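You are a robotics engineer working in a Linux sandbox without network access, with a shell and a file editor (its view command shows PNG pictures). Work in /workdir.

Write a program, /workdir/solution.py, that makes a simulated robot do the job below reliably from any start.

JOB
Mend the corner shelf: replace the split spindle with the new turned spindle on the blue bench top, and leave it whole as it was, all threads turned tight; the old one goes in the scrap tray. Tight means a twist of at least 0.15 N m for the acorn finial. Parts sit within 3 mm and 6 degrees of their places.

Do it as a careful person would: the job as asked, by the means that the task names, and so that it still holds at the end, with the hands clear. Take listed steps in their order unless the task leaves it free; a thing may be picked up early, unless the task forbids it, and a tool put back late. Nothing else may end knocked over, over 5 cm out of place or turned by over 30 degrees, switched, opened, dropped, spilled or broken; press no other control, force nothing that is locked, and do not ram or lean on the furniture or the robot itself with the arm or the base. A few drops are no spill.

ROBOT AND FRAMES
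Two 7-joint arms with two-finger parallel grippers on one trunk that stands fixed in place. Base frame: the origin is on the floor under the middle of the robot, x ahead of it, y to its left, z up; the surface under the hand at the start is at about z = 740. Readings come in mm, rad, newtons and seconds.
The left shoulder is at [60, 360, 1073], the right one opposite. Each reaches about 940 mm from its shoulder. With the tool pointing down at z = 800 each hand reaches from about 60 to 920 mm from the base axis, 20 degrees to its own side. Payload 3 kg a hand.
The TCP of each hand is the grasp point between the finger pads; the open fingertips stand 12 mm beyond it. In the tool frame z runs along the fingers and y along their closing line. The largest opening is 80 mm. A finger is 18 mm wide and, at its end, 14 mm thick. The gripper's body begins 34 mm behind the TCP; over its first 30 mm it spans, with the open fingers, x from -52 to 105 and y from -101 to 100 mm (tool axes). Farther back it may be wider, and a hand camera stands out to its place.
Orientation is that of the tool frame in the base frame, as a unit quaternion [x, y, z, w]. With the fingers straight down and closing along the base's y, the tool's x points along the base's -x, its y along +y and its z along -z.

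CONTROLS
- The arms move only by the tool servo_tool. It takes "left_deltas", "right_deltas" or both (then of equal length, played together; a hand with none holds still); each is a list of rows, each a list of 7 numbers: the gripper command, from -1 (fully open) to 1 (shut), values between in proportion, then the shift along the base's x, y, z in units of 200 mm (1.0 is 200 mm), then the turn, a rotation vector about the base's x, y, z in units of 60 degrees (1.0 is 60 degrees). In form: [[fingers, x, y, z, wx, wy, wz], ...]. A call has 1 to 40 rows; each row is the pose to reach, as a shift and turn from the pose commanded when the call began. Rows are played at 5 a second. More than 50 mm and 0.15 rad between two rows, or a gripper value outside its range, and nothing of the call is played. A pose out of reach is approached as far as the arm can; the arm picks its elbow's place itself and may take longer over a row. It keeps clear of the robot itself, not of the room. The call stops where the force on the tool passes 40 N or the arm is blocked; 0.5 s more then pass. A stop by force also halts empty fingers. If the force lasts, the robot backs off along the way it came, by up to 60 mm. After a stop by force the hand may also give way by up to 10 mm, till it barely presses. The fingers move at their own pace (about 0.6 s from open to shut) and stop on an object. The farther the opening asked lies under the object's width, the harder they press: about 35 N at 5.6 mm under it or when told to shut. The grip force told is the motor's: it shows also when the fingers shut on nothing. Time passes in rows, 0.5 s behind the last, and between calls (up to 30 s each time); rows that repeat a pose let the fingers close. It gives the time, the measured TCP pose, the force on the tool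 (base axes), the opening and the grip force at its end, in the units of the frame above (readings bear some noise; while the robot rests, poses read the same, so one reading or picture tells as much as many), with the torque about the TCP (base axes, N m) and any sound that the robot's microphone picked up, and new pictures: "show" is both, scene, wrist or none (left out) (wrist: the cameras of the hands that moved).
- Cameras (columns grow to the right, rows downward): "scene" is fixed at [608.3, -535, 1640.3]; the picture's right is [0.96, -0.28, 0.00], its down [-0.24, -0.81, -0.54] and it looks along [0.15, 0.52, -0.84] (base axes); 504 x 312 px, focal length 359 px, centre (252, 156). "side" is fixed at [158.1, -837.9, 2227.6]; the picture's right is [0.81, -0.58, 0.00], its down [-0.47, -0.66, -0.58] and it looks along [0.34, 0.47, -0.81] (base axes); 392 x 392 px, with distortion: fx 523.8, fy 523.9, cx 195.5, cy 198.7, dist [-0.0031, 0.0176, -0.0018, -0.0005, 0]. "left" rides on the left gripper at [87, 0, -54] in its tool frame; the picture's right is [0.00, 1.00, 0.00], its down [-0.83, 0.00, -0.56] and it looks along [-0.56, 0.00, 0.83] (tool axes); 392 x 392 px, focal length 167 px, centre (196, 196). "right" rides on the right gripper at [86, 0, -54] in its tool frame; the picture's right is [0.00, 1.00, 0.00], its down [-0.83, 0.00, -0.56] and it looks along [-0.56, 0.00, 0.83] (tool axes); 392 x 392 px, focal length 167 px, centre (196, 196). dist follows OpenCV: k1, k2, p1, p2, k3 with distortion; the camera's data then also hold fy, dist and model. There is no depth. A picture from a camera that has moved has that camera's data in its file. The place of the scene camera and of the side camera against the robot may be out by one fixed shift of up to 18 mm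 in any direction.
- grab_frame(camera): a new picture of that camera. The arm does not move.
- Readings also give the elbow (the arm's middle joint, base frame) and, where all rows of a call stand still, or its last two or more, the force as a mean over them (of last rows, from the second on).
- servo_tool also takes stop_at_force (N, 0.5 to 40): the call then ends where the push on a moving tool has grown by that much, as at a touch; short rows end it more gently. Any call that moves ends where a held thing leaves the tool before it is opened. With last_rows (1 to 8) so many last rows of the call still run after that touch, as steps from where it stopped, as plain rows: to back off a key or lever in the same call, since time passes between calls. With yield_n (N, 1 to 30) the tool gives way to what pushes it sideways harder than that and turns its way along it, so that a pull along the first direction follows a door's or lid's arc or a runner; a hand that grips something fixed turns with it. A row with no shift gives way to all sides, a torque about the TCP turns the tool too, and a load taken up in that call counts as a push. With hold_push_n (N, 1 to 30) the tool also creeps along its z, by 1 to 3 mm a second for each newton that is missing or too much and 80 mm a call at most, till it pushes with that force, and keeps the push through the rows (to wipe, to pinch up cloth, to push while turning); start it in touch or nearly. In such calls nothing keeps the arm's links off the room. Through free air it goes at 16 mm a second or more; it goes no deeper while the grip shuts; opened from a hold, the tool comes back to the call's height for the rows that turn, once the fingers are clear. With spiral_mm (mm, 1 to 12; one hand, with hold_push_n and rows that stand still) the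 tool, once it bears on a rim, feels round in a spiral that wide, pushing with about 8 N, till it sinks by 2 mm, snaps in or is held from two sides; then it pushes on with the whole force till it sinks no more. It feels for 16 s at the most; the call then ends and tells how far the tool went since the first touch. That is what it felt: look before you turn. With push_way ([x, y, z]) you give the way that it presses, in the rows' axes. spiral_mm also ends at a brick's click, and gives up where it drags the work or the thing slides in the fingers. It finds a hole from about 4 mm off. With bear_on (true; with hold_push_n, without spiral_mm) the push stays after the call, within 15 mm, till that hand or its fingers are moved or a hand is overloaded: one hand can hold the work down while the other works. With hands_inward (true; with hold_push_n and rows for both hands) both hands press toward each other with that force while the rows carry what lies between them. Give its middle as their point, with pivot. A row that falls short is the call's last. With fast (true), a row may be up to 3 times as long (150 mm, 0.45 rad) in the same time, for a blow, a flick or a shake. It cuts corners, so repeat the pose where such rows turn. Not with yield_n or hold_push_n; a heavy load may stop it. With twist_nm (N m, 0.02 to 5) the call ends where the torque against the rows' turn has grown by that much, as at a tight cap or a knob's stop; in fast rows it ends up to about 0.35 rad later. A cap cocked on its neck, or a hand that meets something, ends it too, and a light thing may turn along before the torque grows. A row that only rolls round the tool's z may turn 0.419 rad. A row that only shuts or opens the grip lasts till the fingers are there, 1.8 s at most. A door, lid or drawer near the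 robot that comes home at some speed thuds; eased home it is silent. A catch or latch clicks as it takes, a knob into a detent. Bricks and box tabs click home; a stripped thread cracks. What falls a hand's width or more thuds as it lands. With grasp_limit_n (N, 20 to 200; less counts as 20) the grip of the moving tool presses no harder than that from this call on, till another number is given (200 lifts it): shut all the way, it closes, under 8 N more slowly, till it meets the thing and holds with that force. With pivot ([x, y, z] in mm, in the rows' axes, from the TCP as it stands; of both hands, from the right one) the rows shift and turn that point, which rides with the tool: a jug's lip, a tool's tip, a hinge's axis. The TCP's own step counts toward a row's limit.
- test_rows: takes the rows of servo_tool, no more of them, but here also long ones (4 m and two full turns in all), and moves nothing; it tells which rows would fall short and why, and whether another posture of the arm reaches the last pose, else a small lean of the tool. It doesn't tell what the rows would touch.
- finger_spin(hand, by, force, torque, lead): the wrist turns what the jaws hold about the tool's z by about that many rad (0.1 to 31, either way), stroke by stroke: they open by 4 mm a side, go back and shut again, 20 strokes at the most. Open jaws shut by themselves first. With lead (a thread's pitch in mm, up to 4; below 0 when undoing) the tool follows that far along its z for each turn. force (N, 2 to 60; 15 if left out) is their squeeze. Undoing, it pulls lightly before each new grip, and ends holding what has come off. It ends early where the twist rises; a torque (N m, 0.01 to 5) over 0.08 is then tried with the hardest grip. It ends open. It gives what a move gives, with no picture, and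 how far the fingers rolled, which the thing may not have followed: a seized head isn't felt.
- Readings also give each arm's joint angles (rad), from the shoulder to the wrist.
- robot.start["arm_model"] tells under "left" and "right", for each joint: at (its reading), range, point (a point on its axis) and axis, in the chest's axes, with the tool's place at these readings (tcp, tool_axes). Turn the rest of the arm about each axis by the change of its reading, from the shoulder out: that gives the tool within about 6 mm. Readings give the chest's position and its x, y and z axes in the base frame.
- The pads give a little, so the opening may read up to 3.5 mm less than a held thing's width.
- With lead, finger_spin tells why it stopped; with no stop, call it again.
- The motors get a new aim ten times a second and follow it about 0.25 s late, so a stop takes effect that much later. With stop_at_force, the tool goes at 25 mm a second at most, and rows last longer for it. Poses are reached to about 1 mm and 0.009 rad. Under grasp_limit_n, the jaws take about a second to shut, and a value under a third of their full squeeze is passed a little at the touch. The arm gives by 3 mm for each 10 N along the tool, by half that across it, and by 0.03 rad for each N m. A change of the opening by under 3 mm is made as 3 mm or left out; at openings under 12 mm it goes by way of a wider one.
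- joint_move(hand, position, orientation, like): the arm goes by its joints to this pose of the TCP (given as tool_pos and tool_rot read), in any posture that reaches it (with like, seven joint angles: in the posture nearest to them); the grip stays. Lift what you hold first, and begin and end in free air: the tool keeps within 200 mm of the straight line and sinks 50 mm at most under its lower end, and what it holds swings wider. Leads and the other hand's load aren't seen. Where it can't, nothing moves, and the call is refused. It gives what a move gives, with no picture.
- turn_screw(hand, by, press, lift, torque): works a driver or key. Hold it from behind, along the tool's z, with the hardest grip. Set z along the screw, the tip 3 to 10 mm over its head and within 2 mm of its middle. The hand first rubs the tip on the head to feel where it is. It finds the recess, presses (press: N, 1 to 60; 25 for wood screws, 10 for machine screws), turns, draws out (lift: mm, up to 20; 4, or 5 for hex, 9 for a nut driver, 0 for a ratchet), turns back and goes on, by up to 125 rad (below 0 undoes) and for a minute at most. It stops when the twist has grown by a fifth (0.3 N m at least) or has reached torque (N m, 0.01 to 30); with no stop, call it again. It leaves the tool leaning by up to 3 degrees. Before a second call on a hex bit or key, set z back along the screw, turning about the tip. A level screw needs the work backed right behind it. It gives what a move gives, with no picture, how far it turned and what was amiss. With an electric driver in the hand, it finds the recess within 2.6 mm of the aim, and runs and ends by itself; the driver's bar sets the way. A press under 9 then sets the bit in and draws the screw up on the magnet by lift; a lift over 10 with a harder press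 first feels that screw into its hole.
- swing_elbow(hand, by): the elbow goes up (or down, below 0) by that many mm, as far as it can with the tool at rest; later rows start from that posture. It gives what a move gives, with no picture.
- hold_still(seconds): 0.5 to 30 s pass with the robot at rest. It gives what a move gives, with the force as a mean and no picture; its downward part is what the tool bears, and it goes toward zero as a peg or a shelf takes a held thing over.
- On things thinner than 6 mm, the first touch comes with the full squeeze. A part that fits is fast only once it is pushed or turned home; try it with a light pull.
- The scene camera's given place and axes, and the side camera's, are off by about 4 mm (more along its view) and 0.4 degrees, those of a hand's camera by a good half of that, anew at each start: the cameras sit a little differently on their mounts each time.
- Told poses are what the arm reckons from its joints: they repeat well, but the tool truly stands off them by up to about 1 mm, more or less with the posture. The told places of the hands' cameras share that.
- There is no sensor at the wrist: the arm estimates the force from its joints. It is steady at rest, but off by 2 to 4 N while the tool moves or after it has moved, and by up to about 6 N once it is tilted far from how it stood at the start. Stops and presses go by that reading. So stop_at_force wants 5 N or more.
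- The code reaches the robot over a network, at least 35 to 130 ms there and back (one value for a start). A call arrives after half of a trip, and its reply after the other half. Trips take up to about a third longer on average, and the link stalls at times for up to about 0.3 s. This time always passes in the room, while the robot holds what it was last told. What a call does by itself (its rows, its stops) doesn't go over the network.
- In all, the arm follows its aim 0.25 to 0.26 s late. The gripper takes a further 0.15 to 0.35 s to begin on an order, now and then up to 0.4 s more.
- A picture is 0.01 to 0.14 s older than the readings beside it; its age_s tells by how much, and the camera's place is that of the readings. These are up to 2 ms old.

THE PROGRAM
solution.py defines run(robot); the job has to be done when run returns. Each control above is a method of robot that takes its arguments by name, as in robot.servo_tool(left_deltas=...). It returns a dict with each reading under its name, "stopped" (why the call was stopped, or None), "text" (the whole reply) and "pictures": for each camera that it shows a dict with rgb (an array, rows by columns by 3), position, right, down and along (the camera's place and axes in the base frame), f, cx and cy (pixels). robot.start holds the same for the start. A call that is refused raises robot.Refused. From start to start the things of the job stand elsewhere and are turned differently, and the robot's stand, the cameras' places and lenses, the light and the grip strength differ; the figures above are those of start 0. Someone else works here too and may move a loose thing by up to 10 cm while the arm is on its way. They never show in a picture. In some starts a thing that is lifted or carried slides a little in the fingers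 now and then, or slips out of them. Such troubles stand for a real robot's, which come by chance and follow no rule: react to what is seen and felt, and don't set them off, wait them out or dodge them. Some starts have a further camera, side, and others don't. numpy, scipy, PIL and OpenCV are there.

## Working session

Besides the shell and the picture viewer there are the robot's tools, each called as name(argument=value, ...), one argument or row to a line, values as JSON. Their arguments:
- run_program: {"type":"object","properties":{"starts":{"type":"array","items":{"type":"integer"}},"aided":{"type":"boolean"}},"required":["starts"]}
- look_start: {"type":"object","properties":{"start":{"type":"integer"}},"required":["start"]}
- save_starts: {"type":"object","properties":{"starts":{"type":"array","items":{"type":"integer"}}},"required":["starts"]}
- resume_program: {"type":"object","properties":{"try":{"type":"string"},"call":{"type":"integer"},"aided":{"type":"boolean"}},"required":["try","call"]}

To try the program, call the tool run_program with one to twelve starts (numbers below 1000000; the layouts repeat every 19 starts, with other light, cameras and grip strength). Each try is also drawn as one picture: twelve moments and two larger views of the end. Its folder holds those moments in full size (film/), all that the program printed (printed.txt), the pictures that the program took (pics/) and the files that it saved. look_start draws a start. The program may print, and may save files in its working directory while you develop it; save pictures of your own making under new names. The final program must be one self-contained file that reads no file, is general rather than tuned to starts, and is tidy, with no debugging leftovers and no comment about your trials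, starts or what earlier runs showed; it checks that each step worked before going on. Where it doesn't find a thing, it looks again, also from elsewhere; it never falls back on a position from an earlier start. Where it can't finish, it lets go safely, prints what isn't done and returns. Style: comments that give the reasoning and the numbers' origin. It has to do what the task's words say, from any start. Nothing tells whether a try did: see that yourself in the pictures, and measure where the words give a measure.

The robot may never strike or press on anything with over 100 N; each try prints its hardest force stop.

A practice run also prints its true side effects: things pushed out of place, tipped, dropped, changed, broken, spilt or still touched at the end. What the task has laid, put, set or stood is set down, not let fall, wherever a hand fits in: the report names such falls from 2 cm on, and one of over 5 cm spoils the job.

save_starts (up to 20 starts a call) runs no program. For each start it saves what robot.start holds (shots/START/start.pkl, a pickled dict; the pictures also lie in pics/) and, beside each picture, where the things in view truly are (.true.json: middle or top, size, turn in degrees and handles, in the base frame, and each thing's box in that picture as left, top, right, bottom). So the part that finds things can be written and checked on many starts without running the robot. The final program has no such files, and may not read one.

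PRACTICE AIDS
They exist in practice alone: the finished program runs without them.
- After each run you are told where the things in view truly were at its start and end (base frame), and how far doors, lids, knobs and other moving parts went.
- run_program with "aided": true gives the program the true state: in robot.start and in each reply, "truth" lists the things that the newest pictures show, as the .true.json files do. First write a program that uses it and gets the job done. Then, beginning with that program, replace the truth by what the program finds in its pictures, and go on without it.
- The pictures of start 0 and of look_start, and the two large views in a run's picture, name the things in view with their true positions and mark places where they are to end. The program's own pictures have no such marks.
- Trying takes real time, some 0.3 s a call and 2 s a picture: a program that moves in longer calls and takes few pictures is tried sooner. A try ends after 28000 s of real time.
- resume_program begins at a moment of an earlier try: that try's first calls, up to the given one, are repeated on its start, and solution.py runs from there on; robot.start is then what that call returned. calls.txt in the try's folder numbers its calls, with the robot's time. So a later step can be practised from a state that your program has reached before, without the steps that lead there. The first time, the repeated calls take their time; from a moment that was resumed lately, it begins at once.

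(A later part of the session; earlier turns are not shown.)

run_program(
  starts=[721,726,727,728,729,730,731,732,733,738,740,742],
)

```text
start 721: the program ran to its end; ended at 992 s after 439 calls; force stops 0; side effects: none; picture: runs/076_start721/film.png
truly, at the start (base frame, mm): galleried corner shelf middle [572.0, -107.0, 793.0], turned 107.0 degrees; turned spindle middle [684.0, -127.0, 790.0], turned 107.0 degrees; turned spindle middle [715.0, -360.0, 789.0], turned -90.0 degrees; turned spindle middle [655.0, -33.0, 790.0], turned 107.0 degrees; turned spindle middle [652.0, -188.0, 790.0], turned 107.0 degrees; turned spindle middle [605.0, -203.0, 790.0], turned 107.0 degrees; turned spindle middle [558.0, -217.0, 790.0], turned 107.0 degrees; lower gallery rail middle [669.0, -78.0, 829.0], turned 107.0 degrees; upper gallery rail middle [603.0, -203.0, 829.0], turned -163.0 degrees; acorn finial middle [699.0, -174.0, 857.0], turned 107.0 degrees; acorn finial middle [640.0, 14.0, 857.0], turned 107.0 degrees; acorn finial middle [511.0, -232.0, 857.0], turned 107.0 degrees; split spindle middle [670.0, -80.0, 790.0], turned 107.0 degrees; scrap tray top [715.0, 230.0, 744.0], turned -90.0 degrees; scrap tray middle [715.0, 230.0, 757.0], turned -90.0 degrees
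truly, at the end (base frame, mm): galleried corner shelf middle [568.0, -108.0, 793.0], turned 106.0 degrees; turned spindle middle [680.0, -129.0, 790.0], turned 106.0 degrees; turned spindle middle [666.0, -82.0, 790.0], turned -95.0 degrees; turned spindle middle [652.0, -35.0, 790.0], turned 107.0 degrees; turned spindle middle [646.0, -190.0, 790.0], turned 106.0 degrees; turned spindle middle [599.0, -204.0, 790.0], turned 106.0 degrees; turned spindle middle [552.0, -218.0, 790.0], turned 106.0 degrees; lower gallery rail middle [665.0, -80.0, 829.0], turned 107.0 degrees; upper gallery rail middle [597.0, -205.0, 829.0], turned -163.0 degrees; acorn finial middle [694.0, -176.0, 857.0], turned -49.0 degrees; acorn finial middle [638.0, 13.0, 857.0], turned 148.0 degrees; acorn finial middle [505.0, -232.0, 857.0], turned 86.0 degrees; split spindle middle [709.0, 229.0, 752.0], turned -70.0 degrees; scrap tray top [716.0, 231.0, 744.0], turned -90.0 degrees
The shelf is mended.

start 726: the program ran to its end; ended at 1038 s after 466 calls; force stops 0; side effects: none; picture: runs/076_start726/film.png
truly, at the start (base frame, mm): galleried corner shelf middle [654.0, -129.0, 793.0], turned 105.0 degrees; turned spindle middle [765.0, -153.0, 790.0], turned 105.0 degrees; turned spindle middle [665.0, -310.0, 789.0], turned -90.0 degrees; turned spindle middle [740.0, -58.0, 790.0], turned 105.0 degrees; turned spindle middle [731.0, -214.0, 790.0], turned 105.0 degrees; turned spindle middle [683.0, -226.0, 790.0], turned 105.0 degrees; turned spindle middle [635.0, -239.0, 790.0], turned 105.0 degrees; lower gallery rail middle [752.0, -104.0, 829.0], turned 105.0 degrees; upper gallery rail middle [681.0, -227.0, 829.0], turned -165.0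 degrees; acorn finial middle [778.0, -201.0, 857.0], turned 105.0 degrees; acorn finial middle [727.0, -11.0, 857.0], turned 105.0 degrees; acorn finial middle [588.0, -252.0, 857.0], turned 105.0 degrees; split spindle middle [753.0, -106.0, 790.0], turned 105.0 degrees; scrap tray top [665.0, 280.0, 744.0], turned -90.0 degrees; scrap tray middle [665.0, 280.0, 757.0], turned -90.0 degrees
truly, at the end (base frame, mm): galleried corner shelf middle [654.0, -123.0, 793.0], turned 105.0 degrees; turned spindle middle [765.0, -148.0, 790.0], turned 106.0 degrees; turned spindle middle [752.0, -100.0, 790.0], turned -101.0 degrees; turned spindle middle [740.0, -52.0, 790.0], turned 104.0 degrees; turned spindle middle [729.0, -208.0, 790.0], turned 104.0 degrees; turned spindle middle [682.0, -220.0, 790.0], turned 104.0 degrees; turned spindle middle [634.0, -233.0, 790.0], turned 104.0 degrees; lower gallery rail middle [752.0, -98.0, 829.0], turned 105.0 degrees; upper gallery rail middle [680.0, -220.0, 829.0], turned -165.0 degrees; acorn finial middle [777.0, -196.0, 857.0], turned 135.0 degrees; acorn finial middle [727.0, -5.0, 857.0], turned 136.0 degrees; acorn finial middle [586.0, -245.0, 857.0], turned 90.0 degrees; split spindle middle [662.0, 279.0, 752.0], turned 120.0 degrees; scrap tray top [666.0, 281.0, 744.0], turned -90.0 degrees
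The shelf is mended.

start 727: the program ran to its end; ended at 1063 s after 488 calls; force stops 0; side effects: none; picture: runs/076_start727/film.png
truly, at the start (base frame, mm): galleried corner shelf middle [618.0, -114.0, 793.0], turned 162.0 degrees; turned spindle middle [699.0, -34.0, 790.0], turned 162.0 degrees; turned spindle middle [615.0, -360.0, 789.0], turned -90.0 degrees; turned spindle middle [605.0, -4.0, 790.0], turned 162.0 degrees; turned spindle middle [731.0, -96.0, 790.0], turned 162.0 degrees; turned spindle middle [715.0, -143.0, 790.0], turned 162.0 degrees; turned spindle middle [700.0, -190.0, 790.0], turned 162.0 degrees; lower gallery rail middle [650.0, -18.0, 829.0], turned 162.0 degrees; upper gallery rail middle [715.0, -145.0, 829.0], turned -108.0 degrees; acorn finial middle [746.0, -49.0, 857.0], turned 162.0 degrees; acorn finial middle [558.0, 11.0, 857.0], turned 162.0 degrees; acorn finial middle [685.0, -237.0, 857.0], turned 162.0 degrees; split spindle middle [652.0, -19.0, 790.0], turned 162.0 degrees; scrap tray top [615.0, 230.0, 744.0], turned -90.0 degrees; scrap tray middle [615.0, 230.0, 757.0], turned -90.0 degrees
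truly, at the end (base frame, mm): galleried corner shelf middle [610.0, -117.0, 793.0], turned 159.0 degrees; turned spindle middle [694.0, -41.0, 790.0], turned 161.0 degrees; turned spindle middle [648.0, -24.0, 790.0], turned -73.0 degrees; turned spindle middle [602.0, -6.0, 790.0], turned 160.0 degrees; turned spindle middle [723.0, -104.0, 790.0], turned 159.0 degrees; turned spindle middle [706.0, -150.0, 790.0], turned 159.0 degrees; turned spindle middle [689.0, -197.0, 790.0], turned 159.0 degrees; lower gallery rail middle [646.0, -23.0, 829.0], turned 160.0 degrees; upper gallery rail middle [705.0, -152.0, 829.0], turned -111.0 degrees; acorn finial middle [741.0, -58.0, 857.0], turned -22.0 degrees; acorn finial middle [556.0, 11.0, 857.0], turned 172.0 degrees; acorn finial middle [671.0, -243.0, 857.0], turned 85.0 degrees; split spindle middle [609.0, 233.0, 752.0], turned -100.0 degrees; scrap tray top [615.0, 231.0, 744.0], turned -90.0 degrees
The shelf is mended.

start 728: the program ran to its end; ended at 1363 s after 606 calls; force stops 0; side effects: none; picture: runs/076_start728/film.png
truly, at the start (base frame, mm): galleried corner shelf middle [632.0, -158.0, 793.0], turned -176.0 degrees; turned spindle middle [676.0, -54.0, 790.0], turned -176.0 degrees; turned spindle middle [615.0, -310.0, 789.0], turned -90.0 degrees; turned spindle middle [578.0, -61.0, 790.0], turned -176.0 degrees; turned spindle middle [729.0, -100.0, 790.0], turned -176.0 degrees; turned spindle middle [732.0, -149.0, 790.0], turned -176.0 degrees; turned spindle middle [736.0, -198.0, 790.0], turned -176.0 degrees; lower gallery rail middle [625.0, -57.0, 829.0], turned -176.0 degrees; upper gallery rail middle [732.0, -151.0, 829.0], turned -86.0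 degrees; acorn finial middle [725.0, -50.0, 857.0], turned -176.0 degrees; acorn finial middle [529.0, -64.0, 857.0], turned -176.0 degrees; acorn finial middle [739.0, -247.0, 857.0], turned -176.0 degrees; split spindle middle [627.0, -57.0, 790.0], turned -176.0 degrees; scrap tray top [630.0, 94.0, 744.0], turned -151.0 degrees; scrap tray middle [630.0, 94.0, 757.0], turned -151.0 degrees; shelf leaflet middle [932.0, -116.0, 873.0], turned -80.0 degrees
truly, at the end (base frame, mm): galleried corner shelf middle [625.0, -161.0, 793.0], turned -176.0 degrees; turned spindle middle [671.0, -57.0, 790.0], turned -176.0 degrees; turned spindle middle [622.0, -60.0, 790.0], turned -62.0 degrees; turned spindle middle [573.0, -63.0, 790.0], turned -175.0 degrees; turned spindle middle [723.0, -103.0, 790.0], turned -177.0 degrees; turned spindle middle [726.0, -152.0, 790.0], turned -178.0 degrees; turned spindle middle [729.0, -201.0, 790.0], turned -178.0 degrees; lower gallery rail middle [619.0, -60.0, 829.0], turned -176.0 degrees; upper gallery rail middle [726.0, -154.0, 829.0], turned -86.0 degrees; acorn finial middle [720.0, -54.0, 857.0], turned 4.0 degrees; acorn finial middle [523.0, -66.0, 857.0], turned -136.0 degrees; acorn finial middle [732.0, -250.0, 857.0], turned -102.0 degrees; split spindle middle [635.0, 89.0, 752.0], turned -140.0 degrees; scrap tray top [630.0, 94.0, 744.0], turned -151.0 degrees
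Trying to take off the upper rail: the upper rail slipped out of the fingers
Trying to take off the upper rail: the upper rail slipped out of the fingers
Trying to take off the upper rail: the upper rail slipped out of the fingers
Trying to fit the corner finial: the right hand can't get to [740. -30. 921.]
The shelf is mended.

start 729: the program ran to its end; ended at 976 s after 433 calls; force stops 0; side effects: none; picture: runs/076_start729/film.png
truly, at the start (base frame, mm): galleried corner shelf middle [471.0, 4.0, 793.0], turned 104.0 degrees; turned spindle middle [582.0, -22.0, 790.0], turned 104.0 degrees; turned spindle middle [615.0, -260.0, 789.0], turned -90.0 degrees; turned spindle middle [558.0, 74.0, 790.0], turned 104.0 degrees; turned spindle middle [546.0, -81.0, 790.0], turned 104.0 degrees; turned spindle middle [499.0, -94.0, 790.0], turned 104.0 degrees; turned spindle middle [451.0, -106.0, 790.0], turned 104.0 degrees; lower gallery rail middle [569.0, 28.0, 829.0], turned 104.0 degrees; upper gallery rail middle [497.0, -94.0, 829.0], turned -166.0 degrees; acorn finial middle [594.0, -69.0, 857.0], turned 104.0 degrees; acorn finial middle [546.0, 122.0, 857.0], turned 104.0 degrees; acorn finial middle [403.0, -118.0, 857.0], turned 104.0 degrees; split spindle middle [570.0, 26.0, 790.0], turned 104.0 degrees; scrap tray top [761.0, 138.0, 744.0], turned -93.0 degrees; scrap tray middle [761.0, 138.0, 757.0], turned -93.0 degrees; shelf leaflet middle [966.0, 21.0, 873.0], turned -91.0 degrees
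truly, at the end (base frame, mm): galleried corner shelf middle [469.0, 4.0, 793.0], turned 103.0 degrees; turned spindle middle [579.0, -25.0, 790.0], turned 104.0 degrees; turned spindle middle [569.0, 23.0, 790.0], turned -112.0 degrees; turned spindle middle [558.0, 72.0, 790.0], turned 103.0 degrees; turned spindle middle [542.0, -84.0, 790.0], turned 102.0 degrees; turned spindle middle [494.0, -94.0, 790.0], turned 102.0 degrees; turned spindle middle [446.0, -105.0, 790.0], turned 102.0 degrees; lower gallery rail middle [568.0, 26.0, 829.0], turned 103.0 degrees; upper gallery rail middle [492.0, -94.0, 829.0], turned -167.0 degrees; acorn finial middle [590.0, -73.0, 857.0], turned 136.0 degrees; acorn finial middle [547.0, 119.0, 857.0], turned -85.0 degrees; acorn finial middle [398.0, -116.0, 857.0], turned -85.0 degrees; split spindle middle [759.0, 137.0, 752.0], turned -70.0 degrees; scrap tray top [762.0, 139.0, 744.0], turned -93.0 degrees
The shelf is mended.

start 730: the program ran to its end; ended at 1137 s after 507 calls; force stops 0; side effects: none; picture: runs/076_start730/film.png
truly, at the start (base frame, mm): galleried corner shelf middle [499.0, -57.0, 793.0], turned 142.0 degrees; turned spindle middle [602.0, -10.0, 790.0], turned 142.0 degrees; turned spindle middle [615.0, -310.0, 789.0], turned -90.0 degrees; turned spindle middle [525.0, 51.0, 790.0], turned 142.0 degrees; turned spindle middle [610.0, -79.0, 790.0], turned 142.0 degrees; turned spindle middle [580.0, -118.0, 790.0], turned 142.0 degrees; turned spindle middle [549.0, -156.0, 790.0], turned 142.0 degrees; lower gallery rail middle [562.0, 22.0, 829.0], turned 142.0 degrees; upper gallery rail middle [579.0, -119.0, 829.0], turned -128.0 degrees; acorn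 finial middle [641.0, -40.0, 857.0], turned 142.0 degrees; acorn finial middle [486.0, 82.0, 857.0], turned 142.0 degrees; acorn finial middle [519.0, -195.0, 857.0], turned 142.0 degrees; split spindle middle [563.0, 21.0, 790.0], turned 142.0 degrees; scrap tray top [615.0, 280.0, 744.0], turned -90.0 degrees; scrap tray middle [615.0, 280.0, 757.0], turned -90.0 degrees; shelf leaflet middle [925.0, -129.0, 873.0], turned -94.0 degrees
truly, at the end (base frame, mm): galleried corner shelf middle [493.0, -60.0, 793.0], turned 140.0 degrees; turned spindle middle [597.0, -16.0, 790.0], turned 141.0 degrees; turned spindle middle [559.0, 15.0, 790.0], turned -61.0 degrees; turned spindle middle [522.0, 47.0, 790.0], turned 141.0 degrees; turned spindle middle [603.0, -86.0, 790.0], turned 139.0 degrees; turned spindle middle [571.0, -123.0, 790.0], turned 139.0 degrees; turned spindle middle [540.0, -161.0, 790.0], turned 139.0 degrees; lower gallery rail middle [558.0, 17.0, 829.0], turned 140.0 degrees; upper gallery rail middle [570.0, -125.0, 829.0], turned -130.0 degrees; acorn finial middle [635.0, -48.0, 857.0], turned 137.0 degrees; acorn finial middle [485.0, 79.0, 857.0], turned 104.0 degrees; acorn finial middle [508.0, -199.0, 857.0], turned -159.0 degrees; split spindle middle [610.0, 279.0, 752.0], turned 110.0 degrees; scrap tray top [615.0, 280.0, 744.0], turned -90.0 degrees
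The shelf is mended.

start 731: the program ran to its end; ended at 1123 s after 497 calls; force stops 0; side effects: none; picture: runs/076_start731/film.png
truly, at the start (base frame, mm): galleried corner shelf middle [564.0, -148.0, 793.0], turned 112.0 degrees; turned spindle middle [677.0, -157.0, 790.0], turned 112.0 degrees; turned spindle middle [615.0, -360.0, 789.0], turned -90.0 degrees; turned spindle middle [640.0, -66.0, 790.0], turned 112.0 degrees; turned spindle middle [651.0, -221.0, 790.0], turned 112.0 degrees; turned spindle middle [605.0, -240.0, 790.0], turned 112.0 degrees; turned spindle middle [560.0, -259.0, 790.0], turned 112.0 degrees; lower gallery rail middle [658.0, -110.0, 829.0], turned 112.0 degrees; upper gallery rail middle [603.0, -241.0, 829.0], turned -158.0 degrees; acorn finial middle [696.0, -203.0, 857.0], turned 112.0 degrees; acorn finial middle [621.0, -21.0, 857.0], turned 112.0 degrees; acorn finial middle [514.0, -278.0, 857.0], turned 112.0 degrees; split spindle middle [659.0, -112.0, 790.0], turned 112.0 degrees; scrap tray top [615.0, 230.0, 744.0], turned -90.0 degrees; scrap tray middle [615.0, 230.0, 757.0], turned -90.0 degrees
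truly, at the end (base frame, mm): galleried corner shelf middle [561.0, -155.0, 793.0], turned 111.0 degrees; turned spindle middle [674.0, -167.0, 790.0], turned 111.0 degrees; turned spindle middle [657.0, -121.0, 790.0], turned -71.0 degrees; turned spindle middle [639.0, -75.0, 790.0], turned 111.0 degrees; turned spindle middle [645.0, -231.0, 790.0], turned 110.0 degrees; turned spindle middle [599.0, -248.0, 790.0], turned 110.0 degrees; turned spindle middle [553.0, -266.0, 790.0], turned 110.0 degrees; lower gallery rail middle [656.0, -119.0, 829.0], turned 111.0 degrees; upper gallery rail middle [597.0, -249.0, 829.0], turned -159.0 degrees; acorn finial middle [691.0, -214.0, 857.0], turned -83.0 degrees; acorn finial middle [622.0, -29.0, 857.0], turned -15.0 degrees; acorn finial middle [507.0, -283.0, 857.0], turned 89.0 degrees; split spindle middle [613.0, 233.0, 752.0], turned 80.0 degrees; scrap tray top [615.0, 231.0, 744.0], turned -90.0 degrees
The shelf is mended.

start 732: the program ran to its end; ended at 1012 s after 450 calls; force stops 0; side effects: none; picture: runs/076_start732/film.png
truly, at the start (base frame, mm): galleried corner shelf middle [506.0, -24.0, 793.0], turned -147.0 degrees; turned spindle middle [494.0, 89.0, 790.0], turned -147.0 degrees; turned spindle middle [665.0, -310.0, 789.0], turned -90.0 degrees; turned spindle middle [412.0, 35.0, 790.0], turned -147.0 degrees; turned spindle middle [563.0, 74.0, 790.0], turned -147.0 degrees; turned spindle middle [590.0, 33.0, 790.0], turned -147.0 degrees; turned spindle middle [617.0, -8.0, 790.0], turned -147.0 degrees; lower gallery rail middle [451.0, 61.0, 829.0], turned -147.0 degrees; upper gallery rail middle [591.0, 31.0, 829.0], turned -57.0 degrees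; acorn finial middle [536.0, 116.0, 857.0], turned -147.0 degrees; acorn finial middle [371.0, 8.0, 857.0], turned -147.0 degrees; acorn finial middle [643.0, -49.0, 857.0], turned -147.0 degrees; split spindle middle [453.0, 62.0, 790.0], turned -147.0 degrees; scrap tray top [809.0, 50.0, 744.0], turned 36.0 degrees; scrap tray middle [809.0, 50.0, 757.0], turned 36.0 degrees
truly, at the end (base frame, mm): galleried corner shelf middle [504.0, -24.0, 793.0], turned -147.0 degrees; turned spindle middle [493.0, 89.0, 790.0], turned -148.0 degrees; turned spindle middle [452.0, 62.0, 790.0], turned -53.0 degrees; turned spindle middle [410.0, 36.0, 790.0], turned -148.0 degrees; turned spindle middle [561.0, 74.0, 790.0], turned -148.0 degrees; turned spindle middle [587.0, 32.0, 790.0], turned -149.0 degrees; turned spindle middle [614.0, -9.0, 790.0], turned -149.0 degrees; lower gallery rail middle [450.0, 61.0, 829.0], turned -147.0 degrees; upper gallery rail middle [589.0, 31.0, 829.0], turned -57.0 degrees; acorn finial middle [534.0, 115.0, 857.0], turned -120.0 degrees; acorn finial middle [368.0, 9.0, 857.0], turned -123.0 degrees; acorn finial middle [640.0, -51.0, 857.0], turned -90.0 degrees; split spindle middle [798.0, 43.0, 752.0], turned -60.0 degrees; scrap tray top [809.0, 51.0, 744.0], turned 36.0 degrees
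The shelf is mended.

start 733: the program ran to its end; ended at 1052 s after 466 calls; force stops 0; side effects: none; picture: runs/076_start733/film.png
truly, at the start (base frame, mm): galleried corner shelf middle [571.0, -192.0, 793.0], turned 125.0 degrees; turned spindle middle [683.0, -177.0, 790.0], turned 125.0 degrees; turned spindle middle [615.0, -410.0, 789.0], turned -90.0 degrees; turned spindle middle [627.0, -96.0, 790.0], turned 125.0 degrees; turned spindle middle [671.0, -245.0, 790.0], turned 125.0 degrees; turned spindle middle [631.0, -274.0, 790.0], turned 125.0 degrees; turned spindle middle [591.0, -302.0, 790.0], turned 125.0 degrees; lower gallery rail middle [654.0, -135.0, 829.0], turned 125.0 degrees; upper gallery rail middle [629.0, -275.0, 829.0], turned -145.0 degrees; acorn finial middle [712.0, -217.0, 857.0], turned 125.0 degrees; acorn finial middle [599.0, -56.0, 857.0], turned 125.0 degrees; acorn finial middle [550.0, -330.0, 857.0], turned 125.0 degrees; split spindle middle [655.0, -136.0, 790.0], turned 125.0 degrees; scrap tray top [615.0, 180.0, 744.0], turned -90.0 degrees; scrap tray middle [615.0, 180.0, 757.0], turned -90.0 degrees
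truly, at the end (base frame, mm): galleried corner shelf middle [566.0, -194.0, 793.0], turned 123.0 degrees; turned spindle middle [679.0, -183.0, 790.0], turned 124.0 degrees; turned spindle middle [653.0, -142.0, 790.0], turned -61.0 degrees; turned spindle middle [626.0, -100.0, 790.0], turned 124.0 degrees; turned spindle middle [664.0, -251.0, 790.0], turned 122.0 degrees; turned spindle middle [623.0, -278.0, 790.0], turned 122.0 degrees; turned spindle middle [581.0, -305.0, 790.0], turned 122.0 degrees; lower gallery rail middle [652.0, -140.0, 829.0], turned 123.0 degrees; upper gallery rail middle [621.0, -279.0, 829.0], turned -147.0 degrees; acorn finial middle [706.0, -225.0, 857.0], turned -177.0 degrees; acorn finial middle [599.0, -59.0, 857.0], turned 157.0 degrees; acorn finial middle [540.0, -331.0, 857.0], turned -178.0 degrees; split spindle middle [610.0, 184.0, 752.0], turned -110.0 degrees; scrap tray top [615.0, 181.0, 744.0], turned -90.0 degrees
The shelf is mended.

start 738: the program ran to its end; ended at 1081 s after 482 calls; force stops 0; side effects: none; picture: runs/076_start738/film.png
truly, at the start (base frame, mm): galleried corner shelf middle [467.0, -102.0, 793.0], turned 98.0 degrees; turned spindle middle [574.0, -138.0, 790.0], turned 98.0 degrees; turned spindle middle [615.0, -260.0, 789.0], turned -90.0 degrees; turned spindle middle [560.0, -41.0, 790.0], turned 98.0 degrees; turned spindle middle [533.0, -194.0, 790.0], turned 98.0 degrees; turned spindle middle [484.0, -201.0, 790.0], turned 98.0 degrees; turned spindle middle [435.0, -208.0, 790.0], turned 98.0 degrees; lower gallery rail middle [567.0, -88.0, 829.0], turned 98.0 degrees; upper gallery rail middle [482.0, -202.0, 829.0], turned -172.0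 degrees; acorn finial middle [582.0, -187.0, 857.0], turned 98.0 degrees; acorn finial middle [553.0, 8.0, 857.0], turned 98.0 degrees; acorn finial middle [387.0, -216.0, 857.0], turned 98.0 degrees; split spindle middle [567.0, -89.0, 790.0], turned 98.0 degrees; scrap tray top [562.0, 165.0, 744.0], turned 99.0 degrees; scrap tray middle [562.0, 165.0, 757.0], turned 99.0 degrees; shelf leaflet middle [888.0, 16.0, 873.0], turned -89.0 degrees
truly, at the end (base frame, mm): galleried corner shelf middle [462.0, -104.0, 793.0], turned 97.0 degrees; turned spindle middle [569.0, -143.0, 790.0], turned 98.0 degrees; turned spindle middle [562.0, -94.0, 790.0], turned -73.0 degrees; turned spindle middle [556.0, -45.0, 790.0], turned 98.0 degrees; turned spindle middle [526.0, -198.0, 790.0], turned 97.0 degrees; turned spindle middle [477.0, -204.0, 790.0], turned 97.0 degrees; turned spindle middle [429.0, -211.0, 790.0], turned 96.0 degrees; lower gallery rail middle [562.0, -91.0, 829.0], turned 97.0 degrees; upper gallery rail middle [475.0, -204.0, 829.0], turned -173.0 degrees; acorn finial middle [575.0, -192.0, 857.0], turned -106.0 degrees; acorn finial middle [550.0, 4.0, 857.0], turned 114.0 degrees; acorn finial middle [380.0, -217.0, 857.0], turned -35.0 degrees; split spindle middle [556.0, 168.0, 752.0], turned -100.0 degrees; scrap tray top [562.0, 165.0, 744.0], turned 99.0 degrees
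Trying to fit the third finial: the third finial doesn't get tight
The shelf is mended.

start 740: the program ran to its end; ended at 1002 s after 450 calls; force stops 0; side effects: none; picture: runs/076_start740/film.png
truly, at the start (base frame, mm): galleried corner shelf middle [572.0, -107.0, 793.0], turned 107.0 degrees; turned spindle middle [684.0, -126.0, 790.0], turned 107.0 degrees; turned spindle middle [715.0, -360.0, 789.0], turned -90.0 degrees; turned spindle middle [655.0, -32.0, 790.0], turned 107.0 degrees; turned spindle middle [652.0, -188.0, 790.0], turned 107.0 degrees; turned spindle middle [605.0, -203.0, 790.0], turned 107.0 degrees; turned spindle middle [558.0, -217.0, 790.0], turned 107.0 degrees; lower gallery rail middle [669.0, -77.0, 829.0], turned 107.0 degrees; upper gallery rail middle [603.0, -203.0, 829.0], turned -163.0 degrees; acorn finial middle [699.0, -173.0, 857.0], turned 107.0 degrees; acorn finial middle [640.0, 15.0, 857.0], turned 107.0 degrees; acorn finial middle [511.0, -232.0, 857.0], turned 107.0 degrees; split spindle middle [670.0, -79.0, 790.0], turned 107.0 degrees; scrap tray top [715.0, 230.0, 744.0], turned -90.0 degrees; scrap tray middle [715.0, 230.0, 757.0], turned -90.0 degrees
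truly, at the end (base frame, mm): galleried corner shelf middle [569.0, -107.0, 793.0], turned 106.0 degrees; turned spindle middle [680.0, -130.0, 790.0], turned 106.0 degrees; turned spindle middle [667.0, -83.0, 790.0], turned -92.0 degrees; turned spindle middle [654.0, -35.0, 790.0], turned 106.0 degrees; turned spindle middle [646.0, -191.0, 790.0], turned 105.0 degrees; turned spindle middle [599.0, -204.0, 790.0], turned 105.0 degrees; turned spindle middle [551.0, -217.0, 790.0], turned 105.0 degrees; lower gallery rail middle [666.0, -81.0, 829.0], turned 106.0 degrees; upper gallery rail middle [597.0, -205.0, 829.0], turned -164.0 degrees; acorn finial middle [693.0, -178.0, 857.0], turned -51.0 degrees; acorn finial middle [641.0, 12.0, 857.0], turned -62.0 degrees; acorn finial middle [504.0, -231.0, 857.0], turned -110.0 degrees; split spindle middle [711.0, 230.0, 752.0], turned -69.0 degrees; scrap tray top [716.0, 231.0, 744.0], turned -90.0 degrees
The shelf is mended.

start 742: the program ran to its end; ended at 983 s after 438 calls; force stops 0; side effects: none; picture: runs/076_start742/film.png
truly, at the start (base frame, mm): galleried corner shelf middle [561.0, -96.0, 793.0], turned 111.0 degrees; turned spindle middle [674.0, -108.0, 790.0], turned 111.0 degrees; turned spindle middle [615.0, -360.0, 789.0], turned -90.0 degrees; turned spindle middle [638.0, -16.0, 790.0], turned 111.0 degrees; turned spindle middle [646.0, -171.0, 790.0], turned 111.0 degrees; turned spindle middle [600.0, -189.0, 790.0], turned 111.0 degrees; turned spindle middle [554.0, -207.0, 790.0], turned 111.0 degrees; lower gallery rail middle [656.0, -60.0, 829.0], turned 111.0 degrees; upper gallery rail middle [598.0, -190.0, 829.0], turned -159.0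 degrees; acorn finial middle [692.0, -154.0, 857.0], turned 111.0 degrees; acorn finial middle [620.0, 30.0, 857.0], turned 111.0 degrees; acorn finial middle [508.0, -225.0, 857.0], turned 111.0 degrees; split spindle middle [656.0, -62.0, 790.0], turned 111.0 degrees; scrap tray top [615.0, 230.0, 744.0], turned -90.0 degrees; scrap tray middle [615.0, 230.0, 757.0], turned -90.0 degrees; shelf leaflet middle [925.0, -209.0, 873.0], turned -102.0 degrees
truly, at the end (base frame, mm): galleried corner shelf middle [561.0, -93.0, 793.0], turned 111.0 degrees; turned spindle middle [673.0, -105.0, 790.0], turned 111.0 degrees; turned spindle middle [656.0, -59.0, 790.0], turned -71.0 degrees; turned spindle middle [638.0, -13.0, 790.0], turned 111.0 degrees; turned spindle middle [645.0, -169.0, 790.0], turned 111.0 degrees; turned spindle middle [599.0, -186.0, 790.0], turned 110.0 degrees; turned spindle middle [553.0, -204.0, 790.0], turned 111.0 degrees; lower gallery rail middle [655.0, -57.0, 829.0], turned 111.0 degrees; upper gallery rail middle [597.0, -187.0, 829.0], turned -159.0 degrees; acorn finial middle [691.0, -151.0, 857.0], turned -119.0 degrees; acorn finial middle [621.0, 33.0, 857.0], turned 153.0 degrees; acorn finial middle [507.0, -221.0, 857.0], turned 97.0 degrees; split spindle middle [618.0, 244.0, 751.0], turned -97.0 degrees; scrap tray top [615.0, 230.0, 744.0], turned -90.0 degrees
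The shelf is mended.
```

View /workdir/runs/076_start728/film.png

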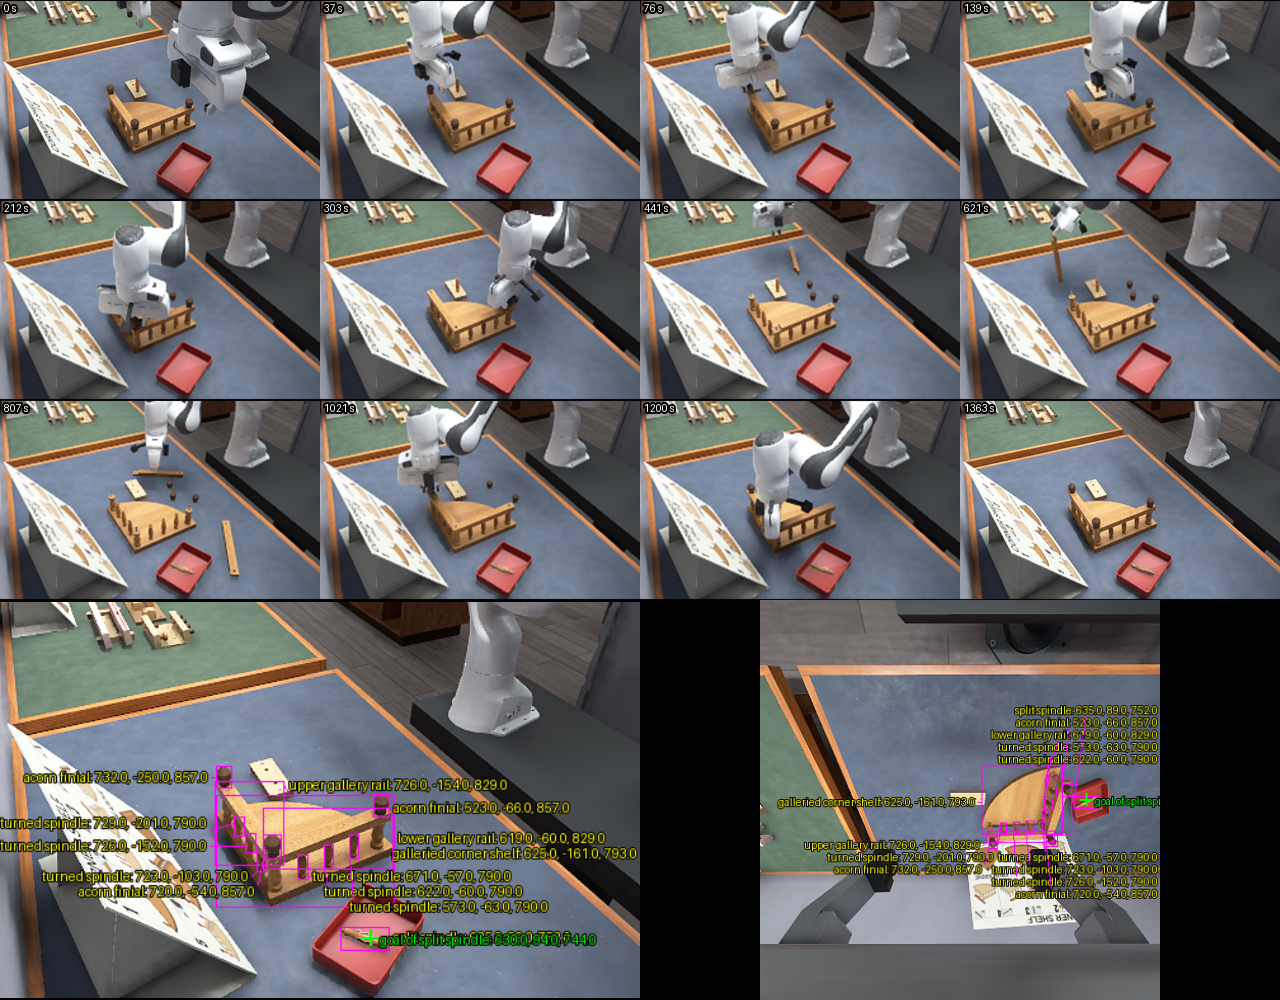

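View /workdir/runs/076_start738/film.png

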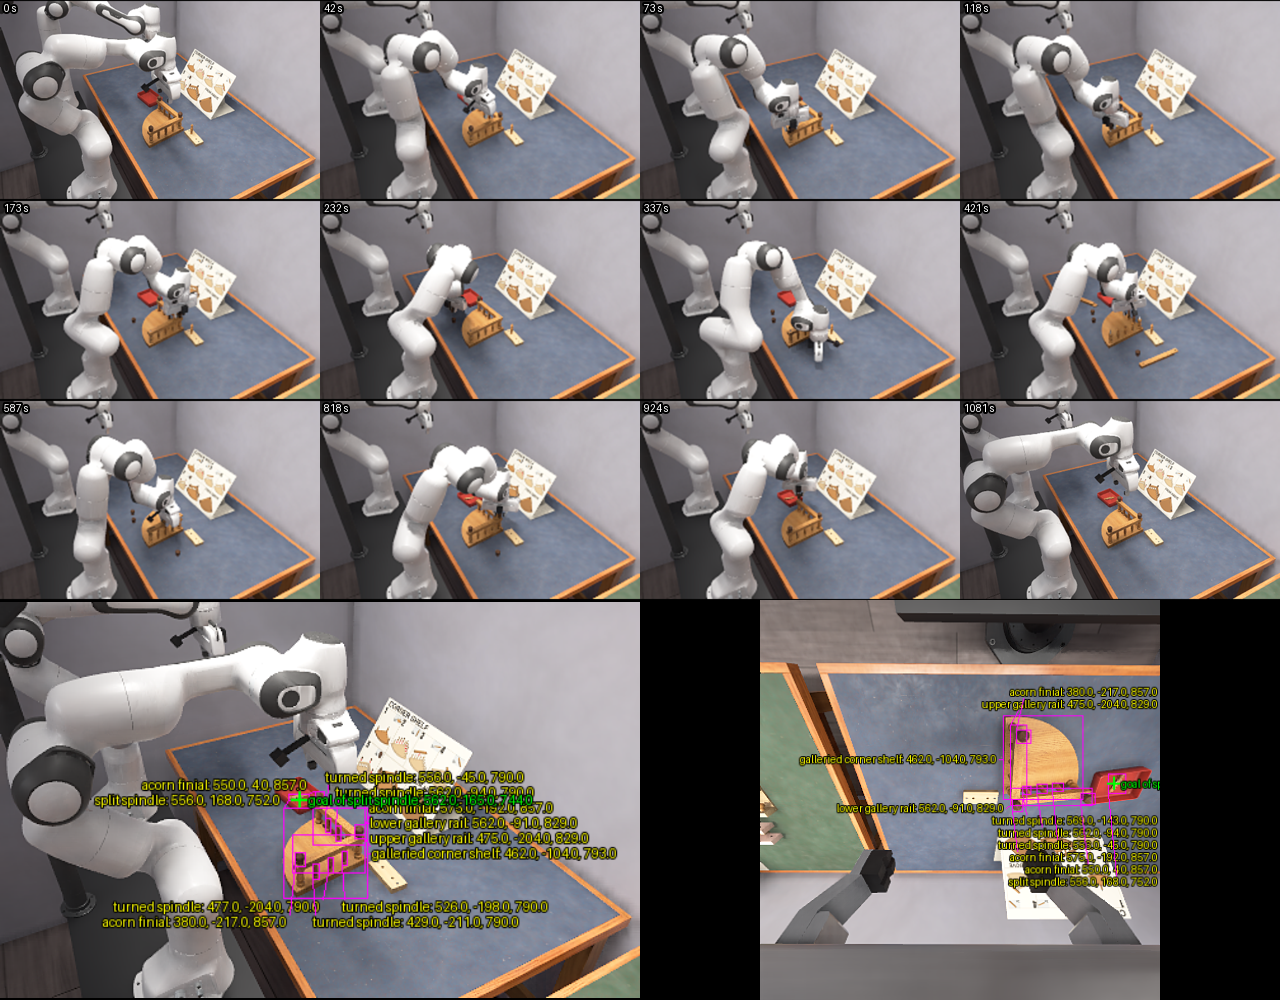

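```bash
cd /workdir && cmp solution.py runs/076_start742/solution.py && echo "solution.py is the file that was run"; grep -n "^import\|^from" solution.py; grep -n -i "truth\|open(\|pickle\|debug\|trial\|earlier run\|start [0-9]" solution.py; grep -n "print(" solution.py; sed -n 1,25p solution.py
```

```text
solution.py is the file that was run
12:import itertools
13:from contextlib import suppress
14:from functools import partial
16:import cv2
17:import numpy as np
18:from numpy.linalg import inv
19:from scipy.ndimage import map_coordinates, maximum_filter1d
20:from scipy.optimize import least_squares
21:from scipy.spatial import cKDTree
22:from scipy.spatial.transform import Rotation
1598:                print(part.lose("is missing from the shelf"))
1624:                print(f"Trying to {what}: {trouble}")
1654:    print("Not done: " + "; ".join(dict.fromkeys(undone)) if undone else "The shelf is mended.")
"""Mend the corner shelf: swap its split spindle for the new one.

The spindles are caught between the board and two rails, which three acorn
finials clamp on the posts' studs. So the finials and the rails come off and
wait on the bench, the spindles change places, and all goes back in reverse.
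The right hand does all of it. Things are found by matching measured shapes to
its camera's pictures, afresh before every grasp and every fitting. A part that
slips out of the fingers is hunted for, stood up again and taken anew.

Lengths are in mm and angles in rad. A pose is a 4 x 4 matrix.
"""
import itertools
from contextlib import suppress
from functools import partial

import cv2
import numpy as np
from numpy.linalg import inv
from scipy.ndimage import map_coordinates, maximum_filter1d
from scipy.optimize import least_squares
from scipy.spatial import cKDTree
from scipy.spatial.transform import Rotation

# ---------------------------------------------------------------- the things
# Sizes are measured on close-up pictures. The shelf's frame lies on the bench
```

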